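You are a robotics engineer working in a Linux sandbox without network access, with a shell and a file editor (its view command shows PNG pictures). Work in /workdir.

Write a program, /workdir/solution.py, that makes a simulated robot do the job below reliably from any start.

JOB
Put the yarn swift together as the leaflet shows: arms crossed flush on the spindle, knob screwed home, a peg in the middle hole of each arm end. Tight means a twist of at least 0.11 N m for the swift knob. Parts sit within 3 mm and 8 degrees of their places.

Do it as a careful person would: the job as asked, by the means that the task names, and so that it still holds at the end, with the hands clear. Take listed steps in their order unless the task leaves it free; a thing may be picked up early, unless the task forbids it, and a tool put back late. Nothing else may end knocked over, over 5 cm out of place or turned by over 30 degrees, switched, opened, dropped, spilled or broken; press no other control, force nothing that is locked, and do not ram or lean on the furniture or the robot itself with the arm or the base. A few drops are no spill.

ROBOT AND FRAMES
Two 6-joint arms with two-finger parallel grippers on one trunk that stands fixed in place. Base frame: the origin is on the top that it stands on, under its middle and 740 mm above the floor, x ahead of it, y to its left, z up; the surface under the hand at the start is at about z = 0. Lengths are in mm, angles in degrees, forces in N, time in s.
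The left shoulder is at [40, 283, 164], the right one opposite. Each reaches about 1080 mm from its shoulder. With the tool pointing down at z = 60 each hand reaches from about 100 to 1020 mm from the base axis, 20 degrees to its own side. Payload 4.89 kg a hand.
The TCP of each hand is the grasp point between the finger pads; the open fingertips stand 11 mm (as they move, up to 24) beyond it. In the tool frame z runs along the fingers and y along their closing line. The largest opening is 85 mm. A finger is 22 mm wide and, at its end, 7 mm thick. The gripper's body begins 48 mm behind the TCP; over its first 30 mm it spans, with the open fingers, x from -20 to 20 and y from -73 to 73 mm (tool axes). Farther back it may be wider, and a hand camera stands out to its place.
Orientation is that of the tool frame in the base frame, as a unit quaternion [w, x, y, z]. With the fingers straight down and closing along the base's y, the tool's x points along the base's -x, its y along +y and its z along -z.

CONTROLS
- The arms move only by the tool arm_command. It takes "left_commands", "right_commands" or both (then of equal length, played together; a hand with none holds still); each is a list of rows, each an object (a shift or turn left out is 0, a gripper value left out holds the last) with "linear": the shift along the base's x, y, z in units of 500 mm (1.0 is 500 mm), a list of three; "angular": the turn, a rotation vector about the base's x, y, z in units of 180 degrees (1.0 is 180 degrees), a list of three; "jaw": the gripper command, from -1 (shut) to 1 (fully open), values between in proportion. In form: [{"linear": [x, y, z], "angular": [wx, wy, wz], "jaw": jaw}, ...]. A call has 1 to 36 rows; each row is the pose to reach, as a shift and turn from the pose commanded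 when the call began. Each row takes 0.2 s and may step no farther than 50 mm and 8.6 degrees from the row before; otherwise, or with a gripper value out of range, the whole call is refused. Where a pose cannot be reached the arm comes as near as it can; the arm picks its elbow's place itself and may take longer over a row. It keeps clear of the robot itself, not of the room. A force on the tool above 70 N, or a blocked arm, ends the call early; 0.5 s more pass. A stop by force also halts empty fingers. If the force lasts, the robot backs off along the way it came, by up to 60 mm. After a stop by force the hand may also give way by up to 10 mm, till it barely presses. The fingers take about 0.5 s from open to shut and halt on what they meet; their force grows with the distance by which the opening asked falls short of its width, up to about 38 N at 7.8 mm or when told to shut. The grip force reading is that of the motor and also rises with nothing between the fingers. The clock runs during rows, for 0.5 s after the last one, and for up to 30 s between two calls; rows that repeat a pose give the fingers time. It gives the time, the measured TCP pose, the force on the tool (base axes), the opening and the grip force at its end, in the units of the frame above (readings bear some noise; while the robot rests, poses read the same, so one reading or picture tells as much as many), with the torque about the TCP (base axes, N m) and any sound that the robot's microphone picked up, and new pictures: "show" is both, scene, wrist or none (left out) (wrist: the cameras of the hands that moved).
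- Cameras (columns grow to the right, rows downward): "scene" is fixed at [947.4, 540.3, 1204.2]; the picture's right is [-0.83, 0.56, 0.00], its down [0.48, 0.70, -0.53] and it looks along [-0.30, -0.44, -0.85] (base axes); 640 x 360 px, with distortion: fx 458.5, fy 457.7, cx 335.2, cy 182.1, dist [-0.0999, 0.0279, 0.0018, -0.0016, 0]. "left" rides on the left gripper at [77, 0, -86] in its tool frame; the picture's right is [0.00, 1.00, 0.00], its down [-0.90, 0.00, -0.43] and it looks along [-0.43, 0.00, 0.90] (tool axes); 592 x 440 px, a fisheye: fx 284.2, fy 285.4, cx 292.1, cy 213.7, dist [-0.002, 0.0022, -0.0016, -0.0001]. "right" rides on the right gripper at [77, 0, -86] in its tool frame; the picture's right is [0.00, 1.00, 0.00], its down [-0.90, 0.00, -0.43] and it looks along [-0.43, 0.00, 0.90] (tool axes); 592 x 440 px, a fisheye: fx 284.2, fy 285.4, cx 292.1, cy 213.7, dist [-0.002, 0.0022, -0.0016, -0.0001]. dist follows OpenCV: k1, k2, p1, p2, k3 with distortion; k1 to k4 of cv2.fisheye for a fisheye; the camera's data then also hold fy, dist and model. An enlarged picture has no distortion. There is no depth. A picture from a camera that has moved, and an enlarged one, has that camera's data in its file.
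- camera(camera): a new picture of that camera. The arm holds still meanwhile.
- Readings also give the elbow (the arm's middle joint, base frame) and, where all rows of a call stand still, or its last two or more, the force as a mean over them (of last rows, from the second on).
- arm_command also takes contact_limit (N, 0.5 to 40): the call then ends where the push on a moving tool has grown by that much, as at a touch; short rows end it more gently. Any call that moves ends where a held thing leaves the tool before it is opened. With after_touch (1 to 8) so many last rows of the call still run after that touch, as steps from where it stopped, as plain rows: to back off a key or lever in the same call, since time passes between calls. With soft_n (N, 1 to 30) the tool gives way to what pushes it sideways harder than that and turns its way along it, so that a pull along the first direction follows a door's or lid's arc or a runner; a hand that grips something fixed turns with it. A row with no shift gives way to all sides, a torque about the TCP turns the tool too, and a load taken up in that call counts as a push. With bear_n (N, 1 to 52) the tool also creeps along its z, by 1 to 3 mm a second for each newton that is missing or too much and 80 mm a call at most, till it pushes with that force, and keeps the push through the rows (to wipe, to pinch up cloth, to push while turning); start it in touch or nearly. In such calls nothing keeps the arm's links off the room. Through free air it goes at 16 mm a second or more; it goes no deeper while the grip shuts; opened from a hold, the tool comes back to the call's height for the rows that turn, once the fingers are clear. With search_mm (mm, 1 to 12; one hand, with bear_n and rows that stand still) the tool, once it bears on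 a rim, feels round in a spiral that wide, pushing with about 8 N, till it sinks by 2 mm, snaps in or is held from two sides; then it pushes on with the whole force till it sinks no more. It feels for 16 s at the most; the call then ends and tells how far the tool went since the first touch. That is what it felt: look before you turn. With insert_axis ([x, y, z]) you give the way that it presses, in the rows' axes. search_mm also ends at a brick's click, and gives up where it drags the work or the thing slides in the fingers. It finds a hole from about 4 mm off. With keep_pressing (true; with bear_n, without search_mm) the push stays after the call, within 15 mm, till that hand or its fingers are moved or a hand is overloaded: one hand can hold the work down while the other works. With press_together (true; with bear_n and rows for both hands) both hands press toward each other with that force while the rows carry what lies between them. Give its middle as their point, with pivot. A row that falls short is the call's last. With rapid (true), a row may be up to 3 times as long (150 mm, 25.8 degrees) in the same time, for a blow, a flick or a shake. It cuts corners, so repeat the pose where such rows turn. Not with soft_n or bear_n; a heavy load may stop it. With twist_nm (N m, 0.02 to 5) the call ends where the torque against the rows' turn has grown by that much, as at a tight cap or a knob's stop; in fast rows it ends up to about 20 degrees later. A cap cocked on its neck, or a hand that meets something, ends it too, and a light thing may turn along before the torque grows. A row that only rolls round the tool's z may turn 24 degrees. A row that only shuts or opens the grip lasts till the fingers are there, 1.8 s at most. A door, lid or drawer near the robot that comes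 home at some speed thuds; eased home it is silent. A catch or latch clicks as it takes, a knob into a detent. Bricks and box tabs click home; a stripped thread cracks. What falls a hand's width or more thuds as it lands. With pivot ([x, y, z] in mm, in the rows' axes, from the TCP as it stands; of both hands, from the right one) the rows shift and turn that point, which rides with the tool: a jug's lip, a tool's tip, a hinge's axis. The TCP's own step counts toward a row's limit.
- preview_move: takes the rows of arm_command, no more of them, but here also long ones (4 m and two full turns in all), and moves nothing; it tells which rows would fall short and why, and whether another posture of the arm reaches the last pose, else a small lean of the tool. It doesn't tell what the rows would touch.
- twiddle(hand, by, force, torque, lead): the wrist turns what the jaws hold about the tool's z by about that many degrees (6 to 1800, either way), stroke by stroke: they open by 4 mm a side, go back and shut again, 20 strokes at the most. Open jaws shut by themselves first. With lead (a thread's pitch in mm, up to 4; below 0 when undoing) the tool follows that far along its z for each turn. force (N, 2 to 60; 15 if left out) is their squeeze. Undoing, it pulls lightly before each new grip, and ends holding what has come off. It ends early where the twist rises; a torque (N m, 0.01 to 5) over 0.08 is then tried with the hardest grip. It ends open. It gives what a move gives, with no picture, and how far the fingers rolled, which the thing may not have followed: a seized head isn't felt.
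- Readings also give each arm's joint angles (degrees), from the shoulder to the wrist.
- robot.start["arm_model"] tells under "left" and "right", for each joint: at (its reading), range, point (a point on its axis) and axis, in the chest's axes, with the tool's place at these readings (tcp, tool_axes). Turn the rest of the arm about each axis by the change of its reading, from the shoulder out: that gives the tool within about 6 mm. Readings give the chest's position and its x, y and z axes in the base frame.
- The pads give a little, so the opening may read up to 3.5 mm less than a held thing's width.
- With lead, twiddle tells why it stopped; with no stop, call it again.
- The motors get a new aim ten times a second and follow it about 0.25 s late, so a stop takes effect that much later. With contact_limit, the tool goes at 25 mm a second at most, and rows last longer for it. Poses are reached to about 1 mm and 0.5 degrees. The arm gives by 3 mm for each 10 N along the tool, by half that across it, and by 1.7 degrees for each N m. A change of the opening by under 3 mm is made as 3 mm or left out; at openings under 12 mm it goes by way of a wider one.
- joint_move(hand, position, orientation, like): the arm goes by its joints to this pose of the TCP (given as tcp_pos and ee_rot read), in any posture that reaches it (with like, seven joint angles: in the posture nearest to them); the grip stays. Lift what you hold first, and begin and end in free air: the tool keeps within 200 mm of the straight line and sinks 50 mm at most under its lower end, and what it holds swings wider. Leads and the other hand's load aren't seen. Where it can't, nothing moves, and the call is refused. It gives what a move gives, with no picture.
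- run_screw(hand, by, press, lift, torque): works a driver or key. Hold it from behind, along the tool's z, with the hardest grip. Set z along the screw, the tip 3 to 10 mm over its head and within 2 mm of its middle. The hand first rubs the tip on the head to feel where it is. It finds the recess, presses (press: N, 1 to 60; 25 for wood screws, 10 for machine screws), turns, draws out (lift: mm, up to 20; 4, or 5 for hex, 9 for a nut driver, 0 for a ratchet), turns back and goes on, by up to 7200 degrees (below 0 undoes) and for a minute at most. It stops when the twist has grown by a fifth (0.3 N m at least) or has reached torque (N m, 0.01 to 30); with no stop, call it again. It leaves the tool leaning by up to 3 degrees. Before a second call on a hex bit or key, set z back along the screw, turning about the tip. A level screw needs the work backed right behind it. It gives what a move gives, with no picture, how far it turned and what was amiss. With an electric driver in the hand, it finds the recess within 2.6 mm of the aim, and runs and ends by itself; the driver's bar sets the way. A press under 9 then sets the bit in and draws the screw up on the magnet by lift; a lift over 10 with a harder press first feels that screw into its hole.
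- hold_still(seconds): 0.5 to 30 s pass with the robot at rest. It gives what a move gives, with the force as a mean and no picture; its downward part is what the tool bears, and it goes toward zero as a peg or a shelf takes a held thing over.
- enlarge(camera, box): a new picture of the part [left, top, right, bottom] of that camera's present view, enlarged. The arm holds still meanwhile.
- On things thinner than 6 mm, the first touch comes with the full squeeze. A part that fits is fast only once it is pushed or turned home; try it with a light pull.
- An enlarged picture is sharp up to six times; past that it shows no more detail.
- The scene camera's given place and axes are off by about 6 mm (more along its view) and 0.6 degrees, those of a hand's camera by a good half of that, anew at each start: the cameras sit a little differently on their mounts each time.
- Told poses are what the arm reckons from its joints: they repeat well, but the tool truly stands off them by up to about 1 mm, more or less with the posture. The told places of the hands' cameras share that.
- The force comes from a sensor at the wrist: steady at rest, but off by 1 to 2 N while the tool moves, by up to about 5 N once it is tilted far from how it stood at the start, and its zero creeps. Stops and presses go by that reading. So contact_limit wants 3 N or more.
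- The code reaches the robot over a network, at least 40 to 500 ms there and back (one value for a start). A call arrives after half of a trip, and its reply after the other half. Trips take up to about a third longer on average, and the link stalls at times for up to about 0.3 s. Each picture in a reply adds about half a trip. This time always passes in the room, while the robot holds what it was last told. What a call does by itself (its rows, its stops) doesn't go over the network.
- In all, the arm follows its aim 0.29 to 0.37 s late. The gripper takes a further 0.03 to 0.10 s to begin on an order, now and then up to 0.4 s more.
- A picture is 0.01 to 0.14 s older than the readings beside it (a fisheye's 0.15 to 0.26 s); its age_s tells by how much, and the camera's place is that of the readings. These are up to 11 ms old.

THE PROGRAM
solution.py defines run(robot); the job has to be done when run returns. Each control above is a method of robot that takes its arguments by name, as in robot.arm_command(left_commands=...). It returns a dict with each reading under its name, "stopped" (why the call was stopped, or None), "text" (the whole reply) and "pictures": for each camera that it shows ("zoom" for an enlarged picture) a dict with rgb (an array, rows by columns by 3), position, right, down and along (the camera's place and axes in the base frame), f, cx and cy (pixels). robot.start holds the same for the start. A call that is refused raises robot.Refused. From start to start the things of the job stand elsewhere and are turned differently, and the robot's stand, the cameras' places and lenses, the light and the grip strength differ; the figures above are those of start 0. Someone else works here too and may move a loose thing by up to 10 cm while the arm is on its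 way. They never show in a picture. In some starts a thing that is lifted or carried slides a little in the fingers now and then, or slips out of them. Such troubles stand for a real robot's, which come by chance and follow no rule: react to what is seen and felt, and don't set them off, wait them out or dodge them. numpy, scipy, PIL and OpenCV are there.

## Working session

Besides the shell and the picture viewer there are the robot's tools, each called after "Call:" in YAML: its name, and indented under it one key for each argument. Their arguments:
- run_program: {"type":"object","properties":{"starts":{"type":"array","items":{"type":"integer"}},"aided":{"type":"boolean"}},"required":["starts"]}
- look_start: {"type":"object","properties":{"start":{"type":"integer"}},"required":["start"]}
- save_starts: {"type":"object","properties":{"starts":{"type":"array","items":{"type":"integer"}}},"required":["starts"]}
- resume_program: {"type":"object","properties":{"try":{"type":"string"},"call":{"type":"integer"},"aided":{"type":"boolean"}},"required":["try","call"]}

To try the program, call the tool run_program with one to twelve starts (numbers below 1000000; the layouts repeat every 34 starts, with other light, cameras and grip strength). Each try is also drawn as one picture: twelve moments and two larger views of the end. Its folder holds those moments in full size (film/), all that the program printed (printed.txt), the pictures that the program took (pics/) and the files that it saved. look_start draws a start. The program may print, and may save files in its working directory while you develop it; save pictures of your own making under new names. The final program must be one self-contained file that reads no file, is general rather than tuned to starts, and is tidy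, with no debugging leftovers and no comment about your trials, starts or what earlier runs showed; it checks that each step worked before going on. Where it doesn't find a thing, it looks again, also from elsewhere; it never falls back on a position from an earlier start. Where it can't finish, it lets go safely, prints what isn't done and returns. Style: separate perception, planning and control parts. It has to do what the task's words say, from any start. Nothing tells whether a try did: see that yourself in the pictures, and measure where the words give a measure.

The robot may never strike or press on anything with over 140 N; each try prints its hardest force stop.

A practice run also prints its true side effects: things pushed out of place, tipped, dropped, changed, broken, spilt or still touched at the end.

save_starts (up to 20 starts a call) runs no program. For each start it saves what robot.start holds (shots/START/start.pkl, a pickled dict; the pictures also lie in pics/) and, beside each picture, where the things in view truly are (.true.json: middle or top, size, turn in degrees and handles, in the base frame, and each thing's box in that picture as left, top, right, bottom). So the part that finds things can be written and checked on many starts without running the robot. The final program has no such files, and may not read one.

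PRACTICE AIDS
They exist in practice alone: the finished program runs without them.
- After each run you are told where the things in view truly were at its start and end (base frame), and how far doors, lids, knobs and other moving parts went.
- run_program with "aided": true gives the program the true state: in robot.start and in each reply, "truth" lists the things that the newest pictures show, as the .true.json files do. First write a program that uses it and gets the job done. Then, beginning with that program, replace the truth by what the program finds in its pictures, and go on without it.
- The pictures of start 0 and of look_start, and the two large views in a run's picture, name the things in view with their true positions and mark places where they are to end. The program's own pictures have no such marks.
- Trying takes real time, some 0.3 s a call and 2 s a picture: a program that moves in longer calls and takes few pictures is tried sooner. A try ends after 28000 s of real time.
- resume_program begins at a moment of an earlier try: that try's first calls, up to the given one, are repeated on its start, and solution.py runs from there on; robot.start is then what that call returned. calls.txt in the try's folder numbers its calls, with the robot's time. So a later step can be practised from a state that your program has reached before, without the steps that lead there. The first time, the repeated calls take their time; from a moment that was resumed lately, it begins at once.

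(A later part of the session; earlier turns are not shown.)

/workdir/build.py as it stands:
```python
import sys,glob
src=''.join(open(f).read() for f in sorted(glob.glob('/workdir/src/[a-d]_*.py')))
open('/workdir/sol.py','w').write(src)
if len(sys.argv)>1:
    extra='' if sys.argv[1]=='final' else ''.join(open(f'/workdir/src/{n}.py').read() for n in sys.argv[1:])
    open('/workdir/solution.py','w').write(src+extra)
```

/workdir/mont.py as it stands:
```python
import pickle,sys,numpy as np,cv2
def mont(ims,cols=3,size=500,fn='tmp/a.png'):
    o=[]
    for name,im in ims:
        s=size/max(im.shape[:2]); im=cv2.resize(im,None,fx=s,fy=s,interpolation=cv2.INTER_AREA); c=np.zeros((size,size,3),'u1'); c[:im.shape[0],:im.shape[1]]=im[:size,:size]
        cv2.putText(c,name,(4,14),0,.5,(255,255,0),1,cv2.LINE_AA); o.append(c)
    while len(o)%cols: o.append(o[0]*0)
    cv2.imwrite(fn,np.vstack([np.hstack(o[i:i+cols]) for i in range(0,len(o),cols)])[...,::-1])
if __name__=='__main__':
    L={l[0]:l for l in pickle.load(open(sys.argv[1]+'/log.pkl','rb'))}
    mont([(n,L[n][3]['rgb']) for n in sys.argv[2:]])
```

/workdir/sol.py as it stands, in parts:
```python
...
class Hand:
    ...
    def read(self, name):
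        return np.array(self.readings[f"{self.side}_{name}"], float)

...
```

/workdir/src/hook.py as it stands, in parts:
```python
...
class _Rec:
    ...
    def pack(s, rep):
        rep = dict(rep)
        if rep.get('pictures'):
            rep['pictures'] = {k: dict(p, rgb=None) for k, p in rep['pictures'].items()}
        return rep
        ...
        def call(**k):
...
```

```bash
cd /workdir; cat src/c_plan.py; cat src/hook.py; cat dv.py
```

```text
# ======================================================================================
# Planning: postures, clearances, grasps, routes and places to put things
# ======================================================================================

HOVER = 60.0             # the hand takes its last look this far before a grasp
PLAY = 16                # the jaws come this much wider than the part
ARM_GRIP = 31.0          # an arm is held this far from its hole, which faces the camera
STEEPEST = 56.0          # the tool leans no farther from straight down

# A way to take a part: the width that the jaws meet, and whether it can be mounted as it is held.
Grasp = namedtuple("Grasp", "hand tool width direct")


class Seat(namedtuple("Seat", "base offset entry")):
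    """Where a part belongs on another body, and how far above that the two first meet."""

    @property
    def pose(self):
        return self.base.pose @ self.offset

    def miss(self, part):
        """How far a part is off this seat: sideways, upward and in tilt."""
        gap = part.position - self.pose[:3, 3]
        return norm(gap[:2]), gap[2], angle_between(part.axis, self.pose[:3, 2])


class Linkage:
    """The joints of one arm, from the model that the robot tells."""

    def __init__(self, model, chest):
        self.used = used = np.ptp(model["range"], axis=1) > 0
        self.rest, self.limits = np.array(model["at"])[used], np.array(model["range"])[used]
        self.points = carry(chest, model["point"])[used]
        self.axes = np.array(model["axis"])[used] @ chest[:3, :3].T
        self.tool = chest @ pose(model["tcp"], np.transpose(model["tool_axes"]))

    def forward(self, joints):
        frame, points, axes = np.eye(4), [], []
        for angle, point, axis in zip(joints - self.rest, self.points, self.axes):
            points.append(carry(frame, point))
            axes.append(frame[:3, :3] @ axis)
            frame = frame @ motion(np.r_[0, 0, 0, axis * angle], point)
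        return np.array(points), np.array(axes), frame @ self.tool

    def solve(self, target, margin=6.0):
        """The joint angles for a tool pose in the arm's usual posture, or None."""
        joints = self.rest.copy()
        for _ in range(40):
            points, axes, tool = self.forward(joints)
            error = difference(target, tool) * [1, 1, 1, 4, 4, 4]
            if norm(error) < 0.5:
                joints[-1] = wrapped(joints[-1])
                within = (joints > self.limits[:, 0] + margin) & (joints < self.limits[:, 1] - margin)
                return joints if within.all() else None
            rates = np.c_[np.radians(np.cross(axes, tool[:3, 3] - points)), 4 * axes]
            step = np.linalg.solve(rates @ rates.T + 0.05 * np.eye(6), rates @ error)
            joints += step * min(1, 30 / np.abs(step).max())
        return None

    def winding(self, joints):
        """Roughly the tool's turn about the vertical, counted on past half a turn."""
        return joints[0] * self.axes[0, 2] + joints[-1] * self.axes[-1, 2]

    def roll_room(self, joints):
        """How far the wrist can still roll clockwise and anticlockwise, seen from above."""
        low, high = np.sort((self.limits[-1] - joints[-1]) * np.sign(self.axes[-1, 2]))
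        return -low, high

    def spheres(self, joints):
        """Middles and radii of spheres that fill the arm from the shoulder to the flange."""
        points, axes, tool = self.forward(joints)
        elbow = points[2] + axes[1] * np.dot(points[1] - points[2], axes[1])
        links = [(points[1], elbow, 57), (points[2], points[3], 45), (points[3], points[4], 48),
                 (points[4], points[5], 48), (points[5], carry(tool, -UP * 120), 45)]
        return np.vstack([np.linspace(np.r_[start, radius], np.r_[end, radius], int(norm(end - start) / 25) + 2)
                          for start, end, radius in links])


def clearance(points, obstacles):
    """The least distance of these points from the obstacles."""
    return min([body.distance(points).min(initial=np.inf) for body in obstacles], default=np.inf)


def shortfall(room, wanted):
    return max(0.0, wanted - room)


def backed(tool, distance):
    return tool @ pose(-UP * distance)


def lean_of(tool):
    return angle_between(tool[:3, 2], -UP)


def hand_points(tool, openings):
    return carry(tool, np.vstack([gripper_cloud(round(opening)) for opening in openings]))


def hand_cost(tool, openings, obstacles):
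    """What speaks against the hand standing at this pose and drawing back from it."""
    points = hand_points(tool, openings)
    if points[:, 2].min() < 0.8:
        return np.inf
    near = [body for body in obstacles if body.distance(tool[:3, 3]) < 260]
    fingers = points[:, 2] < tool[2, 3] + 35
    boards = [body for body in near if body.shape.name == "board"]
    others = [body for body in near if body not in boards]
    floor = min(points[:, 2].min(), clearance(points, boards))
    swept = np.vstack([points - tool[:3, 2] * back for back in (0, 15, 35, HOVER)])
    room = clearance(swept, others)
    if min(floor - 0.8, room + 2) < 0:
        return np.inf
    return (6 * shortfall(floor, 2.5) + 12 * shortfall(room, 4) + shortfall(room, 20)
            + 0.3 * shortfall(clearance(points[~fingers], others), 40))


def posture_cost(hand, tool, obstacles):
    """What speaks against the arm's posture for this tool pose."""
    joints = hand.linkage.solve(tool)
    if joints is None:
        return np.inf
    spheres = hand.linkage.spheres(joints)
    centres, radii = spheres[:, :3], spheres[:, 3]
    room = min([(body.distance(centres) - radii).min() for body in obstacles] + [(centres[:, 2] - radii).min()])
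    apart = (norm(centres[:, None] - hand.neighbour[:, :3], axis=2) - radii[:, None] - hand.neighbour[:, 3]).min()
    return (4 * shortfall(room, 8) + 3 * shortfall(apart, 40) + 0.03 * abs(joints[-1])
            + 0.5 * shortfall(170 - abs(joints[-1]), 15) + 0.1 * abs(joints[0]))


def cheapest(options, further_cost):
    """The best of (cost, option) pairs once a further cost, dearer to work out, is added."""
    best_cost, best = np.inf, None
    for cost, option in sorted(options, key=lambda pair: pair[0]):
        if cost >= best_cost:
            break
        cost += further_cost(option)
        if cost < best_cost:
            best_cost, best = cost, option
    return best


def tool_at(point, closing, pointing, depth, width):
    """The tool pose at which the fingertips reach this deep beyond a point."""
    closing = unit(closing - pointing * np.dot(closing, pointing))
    rotation = np.column_stack([np.cross(closing, pointing), closing, pointing])
    return pose(point + pointing * (depth - fingertip(width)), rotation)


def arm_grips(arm):
    """Ways to hold an arm as (cost, tool pose, width, direct)."""
    along, across, top = arm.pose[:3, :3].T
    faces = ((top, across, 28.0, 5.0), (-top, across, 28.0, 5.0), (across, top, 18.0, -3.0), (-across, top, 18.0, -3.0))
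    upper, closing, width, depth = max(faces, key=lambda face: face[0][2])
    for side, offset, less in product((-1, 1), (ARM_GRIP, 42.0, 60.0, 85.0), (0.0, 3.0)):
        ahead = along * side
        tool = tool_at(arm.position - ahead * offset, np.cross(-upper, ahead), -upper, depth - less, width)
        direct = upper is top and offset < 50
        yield offset - ARM_GRIP + 3 * less + 60 * (not direct), tool, width, direct


def turned_grips(part):
    """Ways to hold a knob or a peg as (cost, tool pose, width, direct)."""
    shape, lean = part.shape, angle_between(part.axis, UP)
    if lean < STEEPEST:
        for closing in circle(24) @ part.pose[:3, :3].T:
            depth = 5.5 if shape is KNOB else 15.0
            yield 0.0, tool_at(part.middle, closing, -part.axis, depth, shape.width), shape.width, True
    if 8 < lean < 172:
        closings = [unit(np.cross(part.axis, UP)) * side for side in (-1, 1)]
    else:
        closings = circle(16) if shape is KNOB else []
    for closing, pitch, depth in product(closings, range(-55, 56, 10), (2.0, 4.0, 6.0)):
        pointing = turn(closing * pitch) @ -UP
        askew = angle_between(pointing, -part.axis)
        if shape is KNOB:
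            yield 50 - 2 * depth, tool_at(part.middle, closing, pointing, depth, shape.width), shape.width, False
        elif askew < STEEPEST:
            tool = tool_at(carry(part.pose, UP * 60), closing, pointing, depth - 1, 14.0)
            hidden = np.dot(tool[:3, 0], part.axis) > 0
            yield 40 - 3 * depth + 0.3 * askew + 30 * hidden, tool, 14.0, True


def resting_cost(shape, tilt):
    """How far from ready for mounting a part comes to lie if it is let go at this tilt."""
    if shape in ARMS:
        return 0.2 * tilt if tilt < 49 else 70.0 if tilt < 117 else 200.0
    if shape is KNOB:
        return 1.5 * tilt if tilt < 22 else 60 + 2 * abs(tilt - 90) if abs(tilt - 90) < 13 else 200.0
    return abs(tilt - 90)


def resting_holds(shape, grip, width):
    """Ways to hold a part just over a level top, as (cost, tool pose); its middle is then over the
    origin. The grip is the part's pose in the tool frame."""
    holds = []
    for lean in range(-66, 67, 3):
        tool = pose(rotation=TOOL_DOWN @ turn((AHEAD if shape in ARMS else LEFT) * lean))
        if shape in ARMS:
            along = (tool @ grip)[:3, 0]
            tool = pose(rotation=turn(swing(along, along * [1, 1, 0]))) @ tool
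        part = Body(shape, tool @ grip)
        lowest = part.cloud[:, 2].min()
        drop = shortfall(hand_points(tool, (width, width + 10))[:, 2].min() - lowest, 1.2)
        cost = resting_cost(shape, angle_between(part.axis, UP)) + 4 * drop + 0.05 * abs(lean)
        holds.append((cost, shifted(tool, np.r_[-part.middle[:2], drop - lowest])))
    return sorted(holds, key=lambda hold: hold[0])[:3]


def plan_grasp(part, hands, obstacles):
    """The best grasp of a part; hands maps each hand to the cost of choosing it."""
    grips = arm_grips(part) if part.shape in ARMS else turned_grips(part)
    options = []
    for cost, tool, width, direct in grips:
        if lean_of(tool) <= STEEPEST:
            cost += 0.2 * lean_of(tool) + hand_cost(tool, (width, width + PLAY), obstacles)
            if not direct and cost < np.inf:
                cost += resting_holds(part.shape, inv(tool) @ part.pose, width)[0][0]
            options += [(cost + extra, Grasp(hand, tool, width, direct)) for hand, extra in hands.items()]
    grasp = cheapest(options, lambda grasp: max(posture_cost(grasp.hand, backed(grasp.tool, back), obstacles)
                                                for back in (0, HOVER)))
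    if grasp is None:
        raise Setback(f"there is no room to take the {part.shape.name}")
    return grasp


def plan_rest(hand, chart, obstacles):
    """A tool pose for putting the load down on a free patch of the table or of a board."""
    part = hand.load
    boards = [body for body in obstacles if body.shape.name == "board"]
    others = [body for body in obstacles if body not in boards]
    shifts = np.array(list(product(*[range(-270, 271, 30)] * 2, [0])))
    spots = part.middle * [1, 1, 0] + shifts
    options = []
    for (cost, hold), angle in product(resting_holds(part.shape, hand.grip, hand.opening), range(0, 360, 15)):
        tool = spin(angle) @ hold
        outline = spots[:, None] + carry(tool @ hand.grip, part.shape.cloud[::7]) * [1, 1, 0] + UP
        plan_distance = np.min([body.distance(outline + 8 * UP) for body in boards] + [np.full(outline.shape[:2], 99)], axis=0)
        on_board = (plan_distance < -7.9).mean(axis=1) > (0.75 if part.shape in ARMS else 0.99)
        room = np.min([body.distance(outline + 14 * UP).min(axis=1) for body in others], axis=0)
        room = np.minimum(room, np.where(on_board, 35, plan_distance.min(axis=1) + 12))
        inland = chart.edge_distance(outline).min(axis=1)
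        costs = (cost + norm(shifts, axis=1) / 12 + abs(wrapped(heading(tool) - heading(hand.pose))) / 15
                 + np.maximum(0, 65 - room) + 0.5 * np.maximum(0, 110 - inland) * (part.shape not in ARMS))
        for i in np.argsort(np.where((room > 28) & (inland > 25), costs, np.inf))[:8]:
            if room[i] > 28 and inland[i] > 25:
                options.append((costs[i], shifted(tool, spots[i] + UP * BOARD_TOP * on_board[i])))
    openings = (hand.opening, hand.opening + 10)
    tool = cheapest(options, lambda tool: hand_cost(tool, openings, obstacles) + posture_cost(hand, tool, obstacles))
    if tool is None:
        raise Setback(f"there is no room to put the {part.shape.name} down")
    return tool


def free_seats(shape, stand, placed):
    """The seats that the next part of this shape may take, each with a cost."""
    if shape is PALE_ARM:
        return [(4 * abs(wrapped(angle, 90)), Seat(stand, pose(UP * ARM_SEAT) @ spin(angle), SPINDLE_TOP - ARM_SEAT + 9))
                for angle in range(0, 360, 15)]
    if shape is DARK_ARM:
        across = heading(placed[0].pose) - heading(stand.pose) + 90
        return [(0.0, Seat(stand, pose(UP * ARM_SEAT) @ spin(across + angle), SPINDLE_TOP - ARM_SEAT))
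                for angle in (0, 180)]
    if shape is KNOB:
        return [(0.0, Seat(stand, pose(UP * KNOB_START), SPINDLE_TOP - KNOB_START))]
    seats = [Seat(arm, pose((side * HOLE_PLACES[1], 0, 9 - PIN_LENGTH)), PIN_LENGTH)
             for arm in placed[:2] for side in (-1, 1)]
    return [(0.0, seat) for seat in seats if all(seat.miss(body)[0] > 20 for body in placed)]


def plan_mount(hand, seats, obstacles):
    """The seat for the load, turned so that the hand stands well at it."""
    part, options = hand.load, []
    loose = [body for body in obstacles if body.shape not in (STAND, *ARMS) and body.shape.name != "board"]
    for cost, seat in seats:
        if part.shape in ARMS:
            cross = np.vstack([carry(seat.pose @ spin(angle), part.shape.cloud) for angle in (0, 90)])
            options.append((cost + 30 * shortfall(clearance(cross, loose), 6), seat))
            continue
        for angle in range(0, 360, 10):
            turned = seat._replace(offset=seat.offset @ spin(angle))
            facing = (turned.pose @ inv(hand.grip))[:3, 0]
            awkward = 25 * abs(np.dot(facing, seat.base.pose[:3, 0])) - 0.15 * norm(seat.pose[:3, 3] - part.position)
            options.append((cost + 100 + awkward * (part.shape is PEG), turned))

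    def further_cost(seat):
        tool = seat.pose @ inv(hand.grip)
        cost = posture_cost(hand, tool, obstacles)
        if cost < np.inf and part.shape is KNOB:
            cost += hand.linkage.roll_room(hand.linkage.solve(tool))[1] / 4
        if cost < np.inf:
            cost += hand_cost(tool, (hand.opening, hand.opening + 10), obstacles)
        return cost + norm(turn_vector(tool[:3, :3] @ hand.pose[:3, :3].T)) / 30

    seat = cheapest(options, further_cost)
    if seat is None:
        raise Setback(f"the {part.shape.name} cannot be mounted as it is held")
    return seat


def plan_views(target, hands, obstacles):
    """A hand and two tool poses from which its camera sees a point from two sides."""
    options = [(extra + abs(offset) / 6, (hand, [pose((target[0] + 25, target[1] + offset + side, 205), TOOL_DOWN)
                                                for side in (-55, 55)]))
               for hand, extra in hands.items() for offset in range(-270, 271, 45)]
    views = cheapest(options, lambda option: max(posture_cost(option[0], tool, obstacles) for tool in option[1]))
    if views is None:
        raise Setback("neither hand can look there")
    return views


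def line(start, end, stride, degrees=7.0):
    """Poses along the straight way from one pose to another, the first left out."""
    step = difference(end, start)
    count = int(max(norm(step[:3]) / stride, norm(step[3:]) / degrees)) + 1
    return [motion(step * (i + 1) / count, start[:3, 3]) @ start for i in range(count)]


def lean_and_turn(tool):
    lean = swing(-UP, tool[:3, 2])
    return lean, heading(turn(-lean) @ tool[:3, :3] @ TOOL_DOWN)


def route(hand, goal, obstacles, stride):
    """Poses that lead to the goal: up, over and down, no higher than the obstacles make it needful."""
    start, joints = hand.pose, hand.linkage.solve(goal, margin=1.0)
    if joints is None:
        raise Setback("a pose is out of reach")
    (lean, yaw), (end_lean, end_yaw) = lean_and_turn(start), lean_and_turn(goal)
    about = hand.linkage.winding(joints) - hand.linkage.winding(hand.joints)
    sweep = about + wrapped(end_yaw - yaw - about)
    shift = goal[:3, 3] - start[:3, 3]
    count = int(max(norm(shift) / stride, np.hypot(sweep, norm(end_lean - lean)) / 6.8)) + 1
    over = np.array([pose(start[:3, 3] + shift * f, turn(lean + (end_lean - lean) * f) @ turn(UP * (yaw + sweep * f)) @ TOOL_DOWN)
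                     for f in np.linspace(0, 1, 2 * count + 1)])
    cloud = gripper_cloud(round(hand.opening))
    if hand.load:
        cloud = np.vstack([cloud, carry(hand.grip, hand.load.shape.cloud)])
    for level in np.arange(over[:, 2, 3].min(), 330, 10):
        over[:, 2, 3] = np.maximum(over[:, 2, 3], level)
        points = np.vstack([carry(tool, cloud) for tool in over])
        if clearance(points[points[:, 2] < 290], obstacles) > 14 and points[:, 2].min() > 10:
            break
    rise, sink = line(start, over[0], stride), line(over[-1], goal, stride)
    return rise + rise[-1:] * (len(rise) > 1) + list(over[2::2]) + [over[-1]] * (len(sink) > 1) + sink



# ---- development hook ----
import pickle as _pk, time as _tm, traceback as _tb
_LOG = []; _TR = []; _run = run; _T0 = _tm.time()
def _ps(T): return f'{T[:3,3].round(2)} h{heading(T):.1f} t{swing(UP,T[:3,2])[:2].round(1)}'
class _Rec:
    def __init__(s, r):
        s.r = r; s.start = r.start; s.Refused = r.Refused; _LOG.append(('start', {}, s.pack(r.start)))
    def pack(s, rep):
        rep = dict(rep)
        if rep.get('pictures'):
            rep['pictures'] = {k: dict(p, rgb=None) for k, p in rep['pictures'].items()}
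        return rep
    def __getattr__(s, name):
        def call(**k):
            try: rep = getattr(s.r, name)(**k)
            except s.Refused as e:
                _LOG.append((name, k, str(e))); _TR.append(f'#{len(_LOG)-1} REFUSED {e}'); raise
            _LOG.append((name, k, s.pack(rep)))
            if name == 'arm_command':
                h = 'left' if 'left_commands' in k else 'right'
                ex = [l[:200] for l in rep['text'].split('\n') if not l.startswith(('left_', 'right_', 'chest', 'clock')) and 'joints allow' not in l and 'as much as was asked' not in l]
                _TR.append(f"#{len(_LOG)-1} t{rep['clock']} {h[0]} n{len(k[h+'_commands'])} {rep[h+'_tcp_pos']} j6={rep[h+'_joint angles'][6]} F{rep.get(h+'_mean force',rep[h+'_contact_force'])} T{rep[h+'_ft_torque']} w{rep[h+'_width']} g{rep[h+'_grip_force']} {ex if ex else ''}")
            else: _TR.append(f'#{len(_LOG)-1} {name}')
            return rep
        return call
def _trace(owner, name, show=lambda a, r: ''):
    f = owner[name] if isinstance(owner, dict) else getattr(owner, name)
    def g(*a, **k):
        if not isinstance(owner, dict): _TR.append(f'> {name} ' + ' '.join(getattr(getattr(x, 'shape', x), 'name', '') for x in a[1:] if isinstance(x, (Body, Shape))))
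        try: r = f(*a, **k)
        except Setback as e:
            _TR.append(f'! {name}: {e}'); raise
        t = show(a, r)
        if t: _TR.append(f'  {name}: {t}')
        return r
    if isinstance(owner, dict): owner[name] = g
    else: setattr(owner, name, g)
_G = globals(); _quiet = [0]
_trace(_G, 'fit', lambda a, m: '' if _quiet[0] else f'{a[0][0].shape.name}x{len(a[0])} {_ps(a[0][0].pose)} o{m.outline:.2f} e{m.edges:.2f} n{m.count}')
_bg = best_guess
def best_guess(body, guesses, views, around, *a):
    _quiet[0] += 1
    try: r = _bg(body, guesses, views, around, *a)
    finally: _quiet[0] -= 1
    m = agreement([body], views, around); _TR.append(f'  best: {body.shape.name} {_ps(body.pose)} o{m.outline:.2f} e{m.edges:.2f} n{m.count}'); return r
_trace(_G, 'mount_correction', lambda a, r: f'{None if r[0] is None else difference(r[0],np.eye(4)).round(2)} spread {r[1]:.2f}')
_trace(_G, 'plan_grasp', lambda a, r: f'{r.hand.side} {r.tool[:3,3].round(1)} {[np.round(x) for x in lean_and_turn(r.tool)]} direct {r.direct}')
_trace(_G, 'plan_rest', lambda a, r: f'{r[:3,3].round(1)} {[np.round(x) for x in lean_and_turn(r)]}')
_trace(Job, 'survey', lambda a, r: '; '.join(f'{b.shape.name} {b.position.round().astype(int)}' for b in a[0].things()))
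_trace(Job, 'watch_load', lambda a, r: _ps(pose(rotation=TOOL_DOWN) @ a[0].hand.grip))
_trace(Job, 'drive', lambda a, r: f'{r} miss {np.round(a[1].miss(a[0].hand.load),2)}')
_trace(Job, 'accept', lambda a, r: f'{r}')
for _n in ('mount', 'pick', 'lift', 'put_down', 'align', 'screw_home', 'regrip_knob', 'free_hand', 'insert'): _trace(Job, _n)
def run(robot):
    try: _run(_Rec(robot) if not hasattr(type(robot), 'replay') else robot)
    except Exception:
        if hasattr(type(robot), 'replay'): raise
        print(_tb.format_exc()[-900:])
    finally:
        if not hasattr(type(robot), 'replay'):
            open('trace.txt', 'w').write('\n'.join(_TR)); _pk.dump(_LOG, open('rec.pkl', 'wb'))
            print(f'real {_tm.time()-_T0:.0f}s cpu {_tm.process_time():.0f}s calls {len(_LOG)}')
import os; os.system('python3 /workdir/build.py')
import pickle, time, json, sys, numpy as np, cv2
import sol as S
from sol import *
from mont import mont
np.set_printoptions(precision=2,suppress=True,linewidth=170)
def log(r): return {l[0]:l for l in pickle.load(open(f'runs/{r}/log.pkl','rb'))}
def tool(st,h):
    q=st[h+'_ee_rot']; return pose(st[h+'_tcp_pos'],Rotation.from_quat([*q[1:],q[0]]).as_matrix())
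def mkview(l,mount=np.eye(4)):
    _,h,st,p=l
    return View(p,camera_pose(p)@mount,[Body(gripper_shape(st[h+'_width']),tool(st,h))])
def overlay(view,bodies,around=()):
    im=view.picture['rgb'].copy(); k=1 if not view.fisheye else 2
    if k>1: im=cv2.resize(im,None,fx=k,fy=k)
    s=sight(bodies,view,around)
    if len(s.points):
        f=edge_offsets(view,s,.4)[1]
        for u,o,g in zip(s.pixels,s.outline,f):
            u=(u+.5)*k-.5
            cv2.circle(im,(int(u[0]*16),int(u[1]*16)),22,((0,255,0) if o else (0,255,255)) if g else (255,0,255),-1,cv2.LINE_AA,4)
    return im
def ps(b):
    T=b.pose if hasattr(b,'pose') else b
    return f'{T[:3,3].round(2)} h{heading(T):.1f} tilt{swing(UP,T[:3,2])[:2].round(1)}'
def ms(m): return f'(o{m.outline:.2f} e{m.edges:.2f} n{m.count})'
```

```bash
cd /workdir; ls runs/015_start2; sed -n 40,100p runs/015_start2/calls.txt; cat runs/015_start2/printed.txt; cat mont.py
```

```text
calls.txt
film
film.png
pics
printed.txt
solution.py
40 94.4 s enlarge
41 96.1 s arm_command
42 99.2 s arm_command
43 99.4 s enlarge
44 101.2 s arm_command
45 102.9 s arm_command
46 105.2 s arm_command
47 105.4 s enlarge
48 109.6 s arm_command
49 109.8 s camera
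50 110.3 s enlarge
51 112.1 s arm_command
52 113.8 s arm_command
53 114.0 s enlarge
54 115.9 s arm_command
55 117.4 s arm_command
56 118.9 s arm_command
57 120.4 s arm_command
58 121.8 s arm_command
59 123.3 s arm_command
60 124.8 s arm_command
61 126.3 s arm_command
62 127.8 s arm_command
63 129.9 s arm_command
64 130.2 s enlarge
65 131.9 s arm_command
66 132.2 s enlarge
67 134.0 s arm_command
68 134.2 s enlarge
69 136.0 s arm_command
70 137.5 s arm_command
71 139.0 s arm_command
72 140.4 s arm_command
73 142.0 s arm_command
74 143.4 s arm_command
75 144.9 s arm_command
76 146.4 s arm_command
77 147.9 s arm_command
78 149.4 s arm_command
79 150.9 s arm_command
80 153.0 s arm_command
81 153.2 s enlarge
82 155.0 s arm_command
83 155.3 s enlarge
84 157.1 s arm_command
85 158.6 s arm_command
86 160.1 s arm_command
87 161.5 s arm_command
88 163.0 s arm_command
89 164.5 s arm_command
90 166.0 s arm_command
91 167.5 s arm_command
92 169.0 s arm_command
93 170.5 s arm_command
94 172.6 s arm_command
95 172.8 s enlarge
96 174.6 s arm_command
97 174.9 s enlarge
98 176.7 s arm_command
99 178.2 s arm_command
100 179.7 s arm_command
dark arm: the dark arm slipped out of the fingers
dark arm: the dark arm does not go in
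dark arm: the dark arm does not go in
The swift is put together.
import pickle,sys,numpy as np,cv2
def mont(ims,cols=3,size=500,fn='tmp/a.png'):
    o=[]
    for name,im in ims:
        s=size/max(im.shape[:2]); im=cv2.resize(im,None,fx=s,fy=s,interpolation=cv2.INTER_AREA); c=np.zeros((size,size,3),'u1'); c[:im.shape[0],:im.shape[1]]=im[:size,:size]
        cv2.putText(c,name,(4,14),0,.5,(255,255,0),1,cv2.LINE_AA); o.append(c)
    while len(o)%cols: o.append(o[0]*0)
    cv2.imwrite(fn,np.vstack([np.hstack(o[i:i+cols]) for i in range(0,len(o),cols)])[...,::-1])
if __name__=='__main__':
    L={l[0]:l for l in pickle.load(open(sys.argv[1]+'/log.pkl','rb'))}
    mont([(n,L[n][3]['rgb']) for n in sys.argv[2:]])
```

```bash
cd /workdir; python3 - <<'E'
s=open('src/hook.py').read()
s=s.replace("        def call(**k):\n","        def call(**k):\n            if len(_LOG) > _LIMIT: raise KeyboardInterrupt\n")
s=s.replace("    except Exception:\n","    except KeyboardInterrupt: print('limit')\n    except Exception:\n")
s=s.replace("_LOG = []; _TR","_LIMIT = 99999\n_LOG = []; _TR")
s=s.replace("            else: _TR.append(f'#{len(_LOG)-1} {name}')\n","""            else:
                _TR.append(f'#{len(_LOG)-1} {name}')
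""")
s=s.replace("_LOG.append((name, k, s.pack(rep)))","_LOG.append((name, k, dict(s.pack(rep), real=_tm.time()-_T0)))")
open('src/hook.py','w').write(s)
b=open('build.py').read()
b=b.replace("for n in sys.argv[1:])","for n in sys.argv[1:2])\n    if len(sys.argv)>2: extra=extra.replace('_LIMIT = 99999','_LIMIT = '+sys.argv[2])")
open('build.py','w').write(b)
E
cat build.py; python3 build.py hook 82; python3 -c "import solution"
```

```text
import sys,glob
src=''.join(open(f).read() for f in sorted(glob.glob('/workdir/src/[a-d]_*.py')))
open('/workdir/sol.py','w').write(src)
if len(sys.argv)>1:
    extra='' if sys.argv[1]=='final' else ''.join(open(f'/workdir/src/{n}.py').read() for n in sys.argv[1:2])
    if len(sys.argv)>2: extra=extra.replace('_LIMIT = 99999','_LIMIT = '+sys.argv[2])
    open('/workdir/solution.py','w').write(src+extra)
```

Call:
run_program:
  starts: [2,3]
  aided: true

```text
start 2: the program ran to its end; ended at 166 s after 82 calls; force stops 0; side effects: sw lower is still touched; picture: runs/016_start2/film.png
truly, at the start (base frame, mm): swift stand middle [457.0, -5.0, 31.0], turned -25.0 degrees; pale arm middle [486.0, -290.0, 27.0], turned -179.0 degrees; dark arm middle [488.0, -360.0, 27.0], turned -179.0 degrees; swift peg middle [432.0, 215.0, 55.0], turned 91.0 degrees; swift peg middle [430.0, 295.0, 55.0], turned 91.0 degrees; swift peg middle [507.0, 217.0, 55.0], turned 91.0 degrees; swift peg middle [505.0, 297.0, 55.0], turned 91.0 degrees; swift knob middle [578.0, 326.0, 30.0], turned -17.0 degrees; swift peg board middle [506.0, 257.0, 9.0], turned 91.0 degrees; swift arm board middle [487.0, -325.0, 9.0], turned 91.0 degrees; swift leaflet middle [179.0, -32.0, 133.0], turned 85.0 degrees
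truly, at the end (base frame, mm): swift stand middle [536.0, 7.0, 31.0], turned -25.0 degrees; pale arm middle [535.0, 7.0, 68.0], turned -115.0 degrees; dark arm middle [488.0, -360.0, 27.0], turned -179.0 degrees; swift peg middle [432.0, 215.0, 55.0], turned 91.0 degrees; swift peg middle [430.0, 295.0, 55.0], turned 91.0 degrees; swift peg middle [507.0, 217.0, 55.0], turned 91.0 degrees; swift peg middle [505.0, 297.0, 55.0], turned 91.0 degrees; swift knob middle [578.0, 326.0, 30.0], turned -17.0 degrees; swift peg board middle [506.0, 257.0, 9.0], turned 91.0 degrees; swift arm board middle [487.0, -325.0, 9.0], turned 91.0 degrees; swift leaflet middle [179.0, -32.0, 133.0], turned 85.0 degrees
limit
real 206s cpu 12s calls 83

start 3: the program ran to its end; ended at 141 s after 82 calls; force stops 0; side effects: sw lower is still touched; picture: runs/016_start3/film.png
truly, at the start (base frame, mm): swift stand middle [529.0, -106.0, 31.0], turned -133.0 degrees; pale arm middle [493.0, -384.0, 27.0], turned -172.0 degrees; dark arm middle [502.0, -487.0, 27.0], turned -6.0 degrees; swift peg middle [428.0, 176.0, 55.0], turned 75.0 degrees; swift peg middle [448.0, 254.0, 55.0], turned 75.0 degrees; swift peg middle [500.0, 157.0, 55.0], turned 75.0 degrees; swift peg middle [521.0, 235.0, 55.0], turned 75.0 degrees; swift knob middle [635.0, 237.0, 30.0], turned 3.0 degrees; swift peg board middle [510.0, 196.0, 9.0], turned 75.0 degrees; swift arm board middle [498.0, -419.0, 9.0], turned 98.0 degrees; swift leaflet middle [175.0, -20.0, 133.0], turned 87.0 degrees
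truly, at the end (base frame, mm): swift stand middle [528.0, -106.0, 31.0], turned -133.0 degrees; pale arm middle [529.0, -106.0, 41.0], turned -43.0 degrees; dark arm middle [502.0, -487.0, 27.0], turned -6.0 degrees; swift peg middle [428.0, 176.0, 55.0], turned 75.0 degrees; swift peg middle [448.0, 254.0, 55.0], turned 75.0 degrees; swift peg middle [500.0, 157.0, 55.0], turned 75.0 degrees; swift peg middle [521.0, 235.0, 55.0], turned 75.0 degrees; swift knob middle [635.0, 237.0, 30.0], turned 3.0 degrees; swift peg board middle [510.0, 196.0, 9.0], turned 75.0 degrees; swift leaflet middle [194.0, -23.0, 133.0], turned 92.0 degrees; swift arm board middle [498.0, -419.0, 9.0], turned 98.0 degrees
limit
real 194s cpu 10s calls 83
```

```bash
ls /workdir/runs
```

```text
002_start1
004_start4
005_start2
006_start2
007_start2
008_start2
009_start2
010_start2
011_start29
011_start7
011_start9
012_start7
012_start9
015_start2
016_start2
016_start3
```

```bash
cd /workdir; cut -c1-210 runs/016_start2/trace.txt | sed -n '1,400p' | awk '/> mount/{p=1} p'
```

```text
> mount pale arm
> survey 
#42 t97.7 r n12 [464.7, -50.7, 400.2] j6=28.0 F[0.06, -0.22, 0.28] T[0.01, 0.04, 0.0] w85.1 g0.0 
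#43 camera
#44 t100.7 r n9 [465.1, -234.6, 399.3] j6=6.9 F[0.53, -0.25, 0.02] T[-0.05, 0.08, 0.0] w85.1 g0.0 
#45 camera
  fit: standx1 [5.3464e+02 6.7400e+00 3.0000e-02] h64.5 t[ 0. -0.] o0.99 e0.99 n565
  fit: pale armx1 [ 484.14 -291.     26.93] h1.2 t[-0.   0.1] o0.79 e0.99 n1238
  fit: dark armx1 [ 485.77 -361.26   26.17] h1.1 t[-0.   0.1] o0.94 e0.99 n1181
  survey: stand [535   7   0]; pale arm [ 484 -291   27]; dark arm [ 486 -361   26]; knob [576 327  18]; peg [505 297   8]; peg [439 363  41]; peg [507 218   6]; peg [431 216   5]; board [506 252   0]; board [ 
#46 t106.2 r n10 [509.4, -210.9, 205.2] j6=9.5 F[0.8, -0.34, 0.1] T[0.13, 0.03, 0.0] w85.1 g0.1 
#47 enlarge
#48 t108.8 r n7 [509.1, -101.3, 205.5] j6=21.1 F[0.53, -0.11, 0.42] T[0.16, 0.07, -0.01] w85.1 g0.2 
#49 enlarge
  fit: pale armx1 [ 484.99 -289.97   27.13] h1.1 t[-0.   0.1] o0.90 e0.90 n1004
  best: pale arm [ 484.96 -289.97   27.1 ] h1.2 t[0.2 0.1] o0.90 e0.90 n1004
> pick pale arm
  plan_grasp: left [ 454.  -290.7   45.7] [array([ 0.,  0., -0.]), np.float64(-179.0)] direct True
#50 t114.0 r n17 [329.9, -244.7, 650.1] j6=8.1 F[-0.28, -0.44, 0.56] T[0.05, 0.02, -0.02] w85.1 g0.0 
#51 t119.9 l n23 [430.8, -191.3, 207.4] j6=-97.7 F[-0.3, 0.4, -0.2] T[-0.05, -0.04, 0.0] w44.5 g0.1 
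#52 t122.4 l n8 [454.6, -291.2, 104.9] j6=-127.3 F[-0.19, -0.03, -0.13] T[-0.05, -0.03, 0.0] w44.5 g0.0 
#53 enlarge
  fit: pale armx1 [ 486.42 -288.96   27.26] h1.2 t[0.2 0.1] o0.97 e0.84 n257
#54 t124.3 l n3 [454.8, -289.5, 94.1] j6=-127.4 F[-0.18, 0.14, 0.17] T[-0.02, -0.04, 0.01] w44.5 g0.0 
#55 t127.6 l n12 [455.7, -290.0, 48.9] j6=-127.4 F[-0.31, 0.12, 0.03] T[-0.02, -0.05, 0.02] w44.5 g0.1 
#56 enlarge
  fit: pale armx1 [ 487.   -289.11   27.35] h1.2 t[0.2 0.1] o0.92 e0.80 n244
#57 t129.5 l n3 [455.9, -289.9, 45.7] j6=-127.2 F[-0.1, -0.08, 0.15] T[-0.01, -0.02, 0.0] w44.5 g0.0 
#58 t131.2 l n3 [455.9, -289.9, 45.8] j6=-127.2 F[-0.27, 0.15, 0.3] T[-0.03, 0.03, -0.03] w28.0 g32.0 
> lift 
#59 t133.5 l n7 [455.9, -289.9, 68.1] j6=-127.2 F[-0.22, 0.27, -1.55] T[-0.04, 0.02, -0.01] w28.0 g31.6 
> insert 
#60 enlarge
> watch_load 
  fit: pale armx1 [ 486.7  -289.22   49.44] h1.2 t[ 0.3 -0.6] o0.88 e0.81 n198
  watch_load: [-30.73   0.11 -18.78] h179.9 t[0.  0.4]
#61 t138.5 l n18 [521.8, -21.0, 107.9] j6=-84.0 F[-0.1, 0.15, -1.22] T[-0.03, -0.01, 0.01] w28.0 g32.0 
#62 camera
  fit: standx1 [ 5.3508e+02  9.1700e+00 -1.0000e-01] h64.6 t[0. 0.] o0.82 e0.92 n144
> align 
#63 enlarge
> watch_load 
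  fit: pale armx1 [535.23   6.8   88.6 ] h64.6 t[-0.4  0.3] o0.90 e0.84 n198
  watch_load: [-31.05   0.21 -19.02] h180.0 t[-0.   0.1]
  fit: standx1 [ 5.3535e+02  8.8700e+00 -1.1000e-01] h64.6 t[0.  0.1] o0.85 e0.94 n141
#64 t141.1 l n4 [521.9, -18.9, 94.4] j6=-84.0 F[-0.02, 0.07, -1.0] T[-0.06, 0.03, 0.01] w28.0 g31.2 
#65 enlarge
> watch_load 
  fit: pale armx1 [535.2    9.02  75.44] h64.6 t[0.  0.1] o0.74 e0.82 n198
  watch_load: [-30.96   0.1  -18.91] h179.9 t[-0.1  0.1]
  fit: standx1 [ 5.3538e+02  8.6700e+00 -1.8000e-01] h64.6 t[0. 0.] o0.85 e0.87 n149
#66 t143.1 l n3 [521.9, -18.9, 94.4] j6=-84.0 F[-0.03, 0.08, -0.87] T[-0.03, 0.0, 0.01] w28.0 g31.7 
> drive 
#67 t144.6 l n3 [521.8, -19.1, 91.8] j6=-84.0 F[-0.14, 0.2, -0.88] T[-0.08, -0.04, 0.01] w28.0 g31.4 
#68 t146.1 l n3 [521.8, -19.0, 89.4] j6=-84.0 F[0.06, 0.11, -0.94] T[-0.07, 0.04, 0.0] w28.0 g31.7 
#69 t147.6 l n3 [521.8, -19.1, 86.7] j6=-84.0 F[0.04, 0.04, -0.94] T[-0.04, 0.0, 0.01] w28.0 g31.4 
#70 t149.1 l n3 [521.8, -19.0, 84.5] j6=-84.0 F[-0.05, 0.09, -1.04] T[-0.06, -0.01, 0.01] w28.0 g31.6 
#71 t150.6 l n3 [521.7, -19.2, 81.5] j6=-84.0 F[-0.11, 0.16, -1.09] T[-0.06, -0.01, 0.02] w28.0 g31.6 
#72 t152.1 l n3 [521.9, -19.3, 79.4] j6=-83.9 F[-0.24, 0.46, -0.48] T[-0.06, -0.02, 0.01] w28.0 g32.0 
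#73 t153.6 l n3 [522.0, -19.5, 79.3] j6=-83.8 F[-1.54, 0.31, 4.07] T[0.12, -0.06, 0.04] w28.0 g32.1 
#74 t155.1 l n3 [522.0, -19.5, 79.2] j6=-83.7 F[-2.32, 0.47, 6.44] T[0.15, -0.05, 0.07] w28.0 g31.6 
  drive: False miss [ 0.12 19.66  0.43]
#75 t157.1 l n6 [521.9, -19.4, 91.1] j6=-83.9 F[-0.12, 0.43, -1.45] T[-0.07, 0.03, -0.02] w28.0 g31.9 
> align 
#76 enlarge
> watch_load 
  fit: pale armx1 [535.34   8.54  72.07] h64.5 t[ 0.4 -0. ] o0.63 e0.82 n198
  watch_load: [-31.03   0.16 -18.97] h179.9 t[-0.1  0.5]
  fit: standx1 [ 5.3537e+02  8.7000e+00 -1.1000e-01] h64.7 t[0. 0.] o0.89 e0.88 n146
#77 t159.1 l n3 [521.8, -19.4, 94.8] j6=-83.9 F[-0.19, 0.15, -1.36] T[-0.06, 0.01, -0.01] w28.0 g31.9 
#78 enlarge
> watch_load 
  fit: pale armx1 [535.17   8.6   75.86] h64.5 t[-0.   0.2] o0.86 e0.83 n198
  watch_load: [-31.06   0.08 -18.88] h179.9 t[-0.1 -0. ]
  fit: standx1 [ 5.3515e+02  8.6600e+00 -2.1000e-01] h64.6 t[0. 0.] o0.84 e0.88 n150
#79 t161.1 l n3 [521.7, -19.4, 94.0] j6=-83.9 F[-0.19, 0.16, -1.47] T[-0.07, -0.01, -0.01] w28.0 g31.6 
> drive 
#80 t162.6 l n3 [522.0, -19.3, 91.8] j6=-83.9 F[-0.2, 0.13, -1.24] T[-0.04, -0.04, 0.01] w28.0 g30.8 
#81 t164.1 l n3 [521.9, -19.4, 89.5] j6=-83.9 F[0.02, 0.61, -1.03] T[-0.07, -0.03, -0.01] w28.0 g32.2 
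#82 t165.6 l n3 [522.1, -19.6, 87.0] j6=-83.9 F[-0.02, 0.51, -1.08] T[-0.09, -0.05, 0.0] w28.0 g31.2 
```

```bash
cd /workdir; cut -c1-210 runs/016_start3/trace.txt | awk '/> lift/{p=1} p'
```

```text
> lift 
#44 t89.5 r n7 [523.5, -379.9, 67.7] j6=-19.3 F[0.64, -0.37, -0.85] T[0.07, 0.07, 0.03] w28.1 g30.1 
> insert 
#45 enlarge
> watch_load 
  fit: pale armx1 [ 492.93 -383.95   49.09] h7.4 t[-0.   0.6] o0.86 e0.93 n197
  watch_load: [-30.8   -0.22 -18.65] h0.1 t[-0.3  0.5]
#46 t95.9 r n26 [505.2, -86.6, 108.5] j6=-114.0 F[0.11, 0.23, -1.08] T[0.03, 0.01, 0.04] w28.1 g30.1 
#47 camera
  fit: standx1 [ 5.2880e+02 -1.0607e+02  1.0000e-02] h47.0 t[-0.1  0. ] o0.95 e0.98 n136
> align 
#48 enlarge
> watch_load 
  fit: pale armx1 [ 527.44 -107.8    89.7 ] h136.9 t[0.  0.1] o0.90 e0.95 n197
  watch_load: [-30.89   0.14 -18.54] h0.1 t[-0.3  0.4]
  fit: standx1 [ 5.2839e+02 -1.0624e+02  4.0000e-02] h47.0 t[-0.  0.] o0.94 e0.98 n133
#49 t98.1 r n4 [506.3, -85.3, 93.7] j6=-113.9 F[0.19, 0.18, -0.6] T[0.0, 0.03, 0.01] w28.1 g29.8 
#50 enlarge
> watch_load 
  fit: pale armx1 [ 528.66 -106.5    75.33] h136.9 t[0.  0.1] o0.86 e0.95 n197
  watch_load: [-3.097e+01 -2.000e-02 -1.810e+01] h0.2 t[-0.3  0.4]
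  fit: standx1 [ 5.2849e+02 -1.0622e+02  2.2000e-01] h47.0 t[-0.  0.] o0.87 e0.96 n147
#51 t99.8 r n3 [505.5, -84.9, 94.1] j6=-114.2 F[0.36, 0.2, -0.9] T[0.01, 0.08, 0.02] w28.1 g30.1 
> drive 
#52 t101.2 r n3 [505.6, -84.7, 91.8] j6=-114.2 F[0.04, 0.33, -0.46] T[0.02, 0.0, 0.01] w28.1 g29.6 
#53 t102.6 r n3 [505.6, -84.8, 89.2] j6=-114.2 F[-0.02, 0.39, -0.91] T[-0.01, 0.01, 0.03] w28.1 g29.8 
#54 t104.0 r n3 [505.6, -84.6, 87.0] j6=-114.2 F[0.32, 0.34, -0.6] T[-0.02, 0.05, 0.03] w28.1 g30.3 
#55 t105.4 r n3 [505.6, -84.6, 84.6] j6=-114.2 F[0.07, 0.33, -0.38] T[-0.01, 0.02, 0.04] w28.1 g29.7 
#56 t106.7 r n3 [505.7, -84.6, 82.0] j6=-114.2 F[0.06, 0.27, -0.36] T[-0.01, 0.02, 0.02] w28.1 g29.8 
#57 t108.1 r n3 [505.6, -84.7, 79.6] j6=-114.2 F[0.0, 0.27, -0.53] T[-0.04, 0.04, 0.03] w28.1 g29.6 
#58 t109.5 r n3 [505.5, -84.6, 79.0] j6=-114.1 F[-1.07, 0.5, 2.43] T[-0.16, -0.1, 0.02] w28.1 g29.6 
#59 t110.9 r n3 [505.6, -84.5, 78.9] j6=-114.0 F[-1.83, 0.49, 5.26] T[-0.2, -0.12, 0.01] w28.1 g29.8 
#60 t112.2 r n3 [505.7, -84.4, 78.8] j6=-113.8 F[-2.47, 0.34, 7.69] T[-0.29, -0.16, -0.02] w28.1 g29.8 
  drive: False miss [ 0.63 19.61  0.6 ]
#61 t114.2 r n6 [505.5, -84.7, 91.1] j6=-114.1 F[0.35, -0.31, -0.78] T[0.05, 0.11, 0.0] w28.1 g30.1 
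> align 
#62 enlarge
> watch_load 
  fit: pale armx1 [ 527.75 -105.77   72.65] h137.3 t[-0.3 -0.3] o0.87 e0.94 n197
  watch_load: [-30.68   0.24 -18.39] h0.1 t[-0.3  0.6]
  fit: standx1 [ 5.2799e+02 -1.0604e+02  3.0000e-02] h47.0 t[-0.  0.] o0.88 e0.95 n142
#63 t116.0 r n3 [505.5, -84.9, 94.4] j6=-113.9 F[-0.06, -0.05, -0.92] T[-0.01, 0.03, 0.03] w28.1 g29.4 
#64 enlarge
> watch_load 
  fit: pale armx1 [ 527.92 -105.89   75.67] h136.8 t[0.1 0.1] o0.84 e0.94 n197
  watch_load: [-30.96  -0.27 -18.33] h0.2 t[-0.2  0.6]
  fit: standx1 [ 5.2837e+02 -1.0596e+02  7.0000e-02] h47.0 t[-0.  0.] o0.87 e0.91 n148
#65 t117.7 r n3 [506.1, -85.4, 94.0] j6=-114.0 F[0.31, 0.27, -0.85] T[0.0, 0.12, 0.03] w28.1 g30.4 
> drive 
#66 t119.1 r n3 [506.7, -85.1, 91.5] j6=-113.9 F[0.25, -0.14, -0.77] T[0.11, 0.05, 0.01] w28.1 g30.0 
#67 t120.5 r n3 [506.4, -85.1, 89.0] j6=-113.9 F[0.05, 0.11, -0.67] T[0.03, 0.04, 0.02] w28.1 g30.3 
#68 t121.8 r n3 [506.7, -85.0, 86.6] j6=-113.9 F[0.26, -0.12, -0.5] T[0.07, 0.05, 0.0] w28.1 g30.1 
#69 t123.2 r n3 [506.6, -85.1, 84.2] j6=-113.9 F[0.55, 0.16, -0.9] T[0.0, 0.13, 0.02] w28.1 g30.0 
#70 t124.6 r n3 [506.6, -85.2, 81.8] j6=-113.9 F[0.36, 0.14, -0.44] T[0.01, 0.06, 0.02] w28.1 g30.1 
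#71 t126.0 r n3 [506.8, -85.0, 79.4] j6=-113.9 F[0.44, -0.25, -0.57] T[0.08, 0.11, 0.04] w28.1 g29.8 
#72 t127.4 r n3 [506.6, -85.1, 77.0] j6=-113.9 F[-0.12, -0.37, -0.88] T[0.05, -0.01, 0.02] w28.1 g29.8 
#73 t128.8 r n3 [506.8, -84.8, 74.3] j6=-113.9 F[0.05, -0.08, -0.27] T[0.04, 0.05, 0.02] w28.1 g30.2 
#74 t130.2 r n3 [506.6, -84.9, 71.7] j6=-113.9 F[0.13, -0.08, -0.62] T[0.02, 0.05, 0.03] w28.1 g29.8 
#75 t131.5 r n3 [506.5, -84.8, 69.6] j6=-113.9 F[0.45, 0.27, -0.22] T[-0.02, 0.11, 0.03] w28.1 g29.8 
#76 t132.9 r n3 [506.6, -84.8, 67.3] j6=-113.9 F[0.3, 0.31, -0.75] T[-0.04, 0.04, 0.03] w28.1 g29.4 
#77 t134.3 r n3 [506.6, -85.0, 64.9] j6=-113.9 F[0.23, 0.16, -0.97] T[0.02, 0.07, 0.02] w28.1 g29.7 
#78 t135.7 r n3 [506.6, -84.9, 62.3] j6=-113.9 F[0.34, 0.08, -0.9] T[-0.01, 0.08, 0.0] w28.1 g29.7 
#79 t137.0 r n3 [506.6, -84.9, 60.3] j6=-113.8 F[0.25, 0.13, 0.76] T[-0.08, 0.03, 0.02] w28.1 g29.5 
#80 t138.4 r n3 [506.4, -85.0, 59.8] j6=-114.0 F[-1.48, -0.15, 4.95] T[-0.04, -0.04, 0.03] w28.1 g30.0 
#81 t139.8 r n3 [506.5, -84.9, 59.8] j6=-114.2 F[-1.04, -0.09, 5.97] T[-0.1, 0.05, 0.04] w28.1 g29.8 
  drive: True miss [0.83 0.19 0.21]
#82 t141.2 r n3 [506.5, -84.9, 59.9] j6=-114.2 F[-0.23, 0.39, 1.86] T[-0.04, -0.06, 0.03] w28.1 g29.4 
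```

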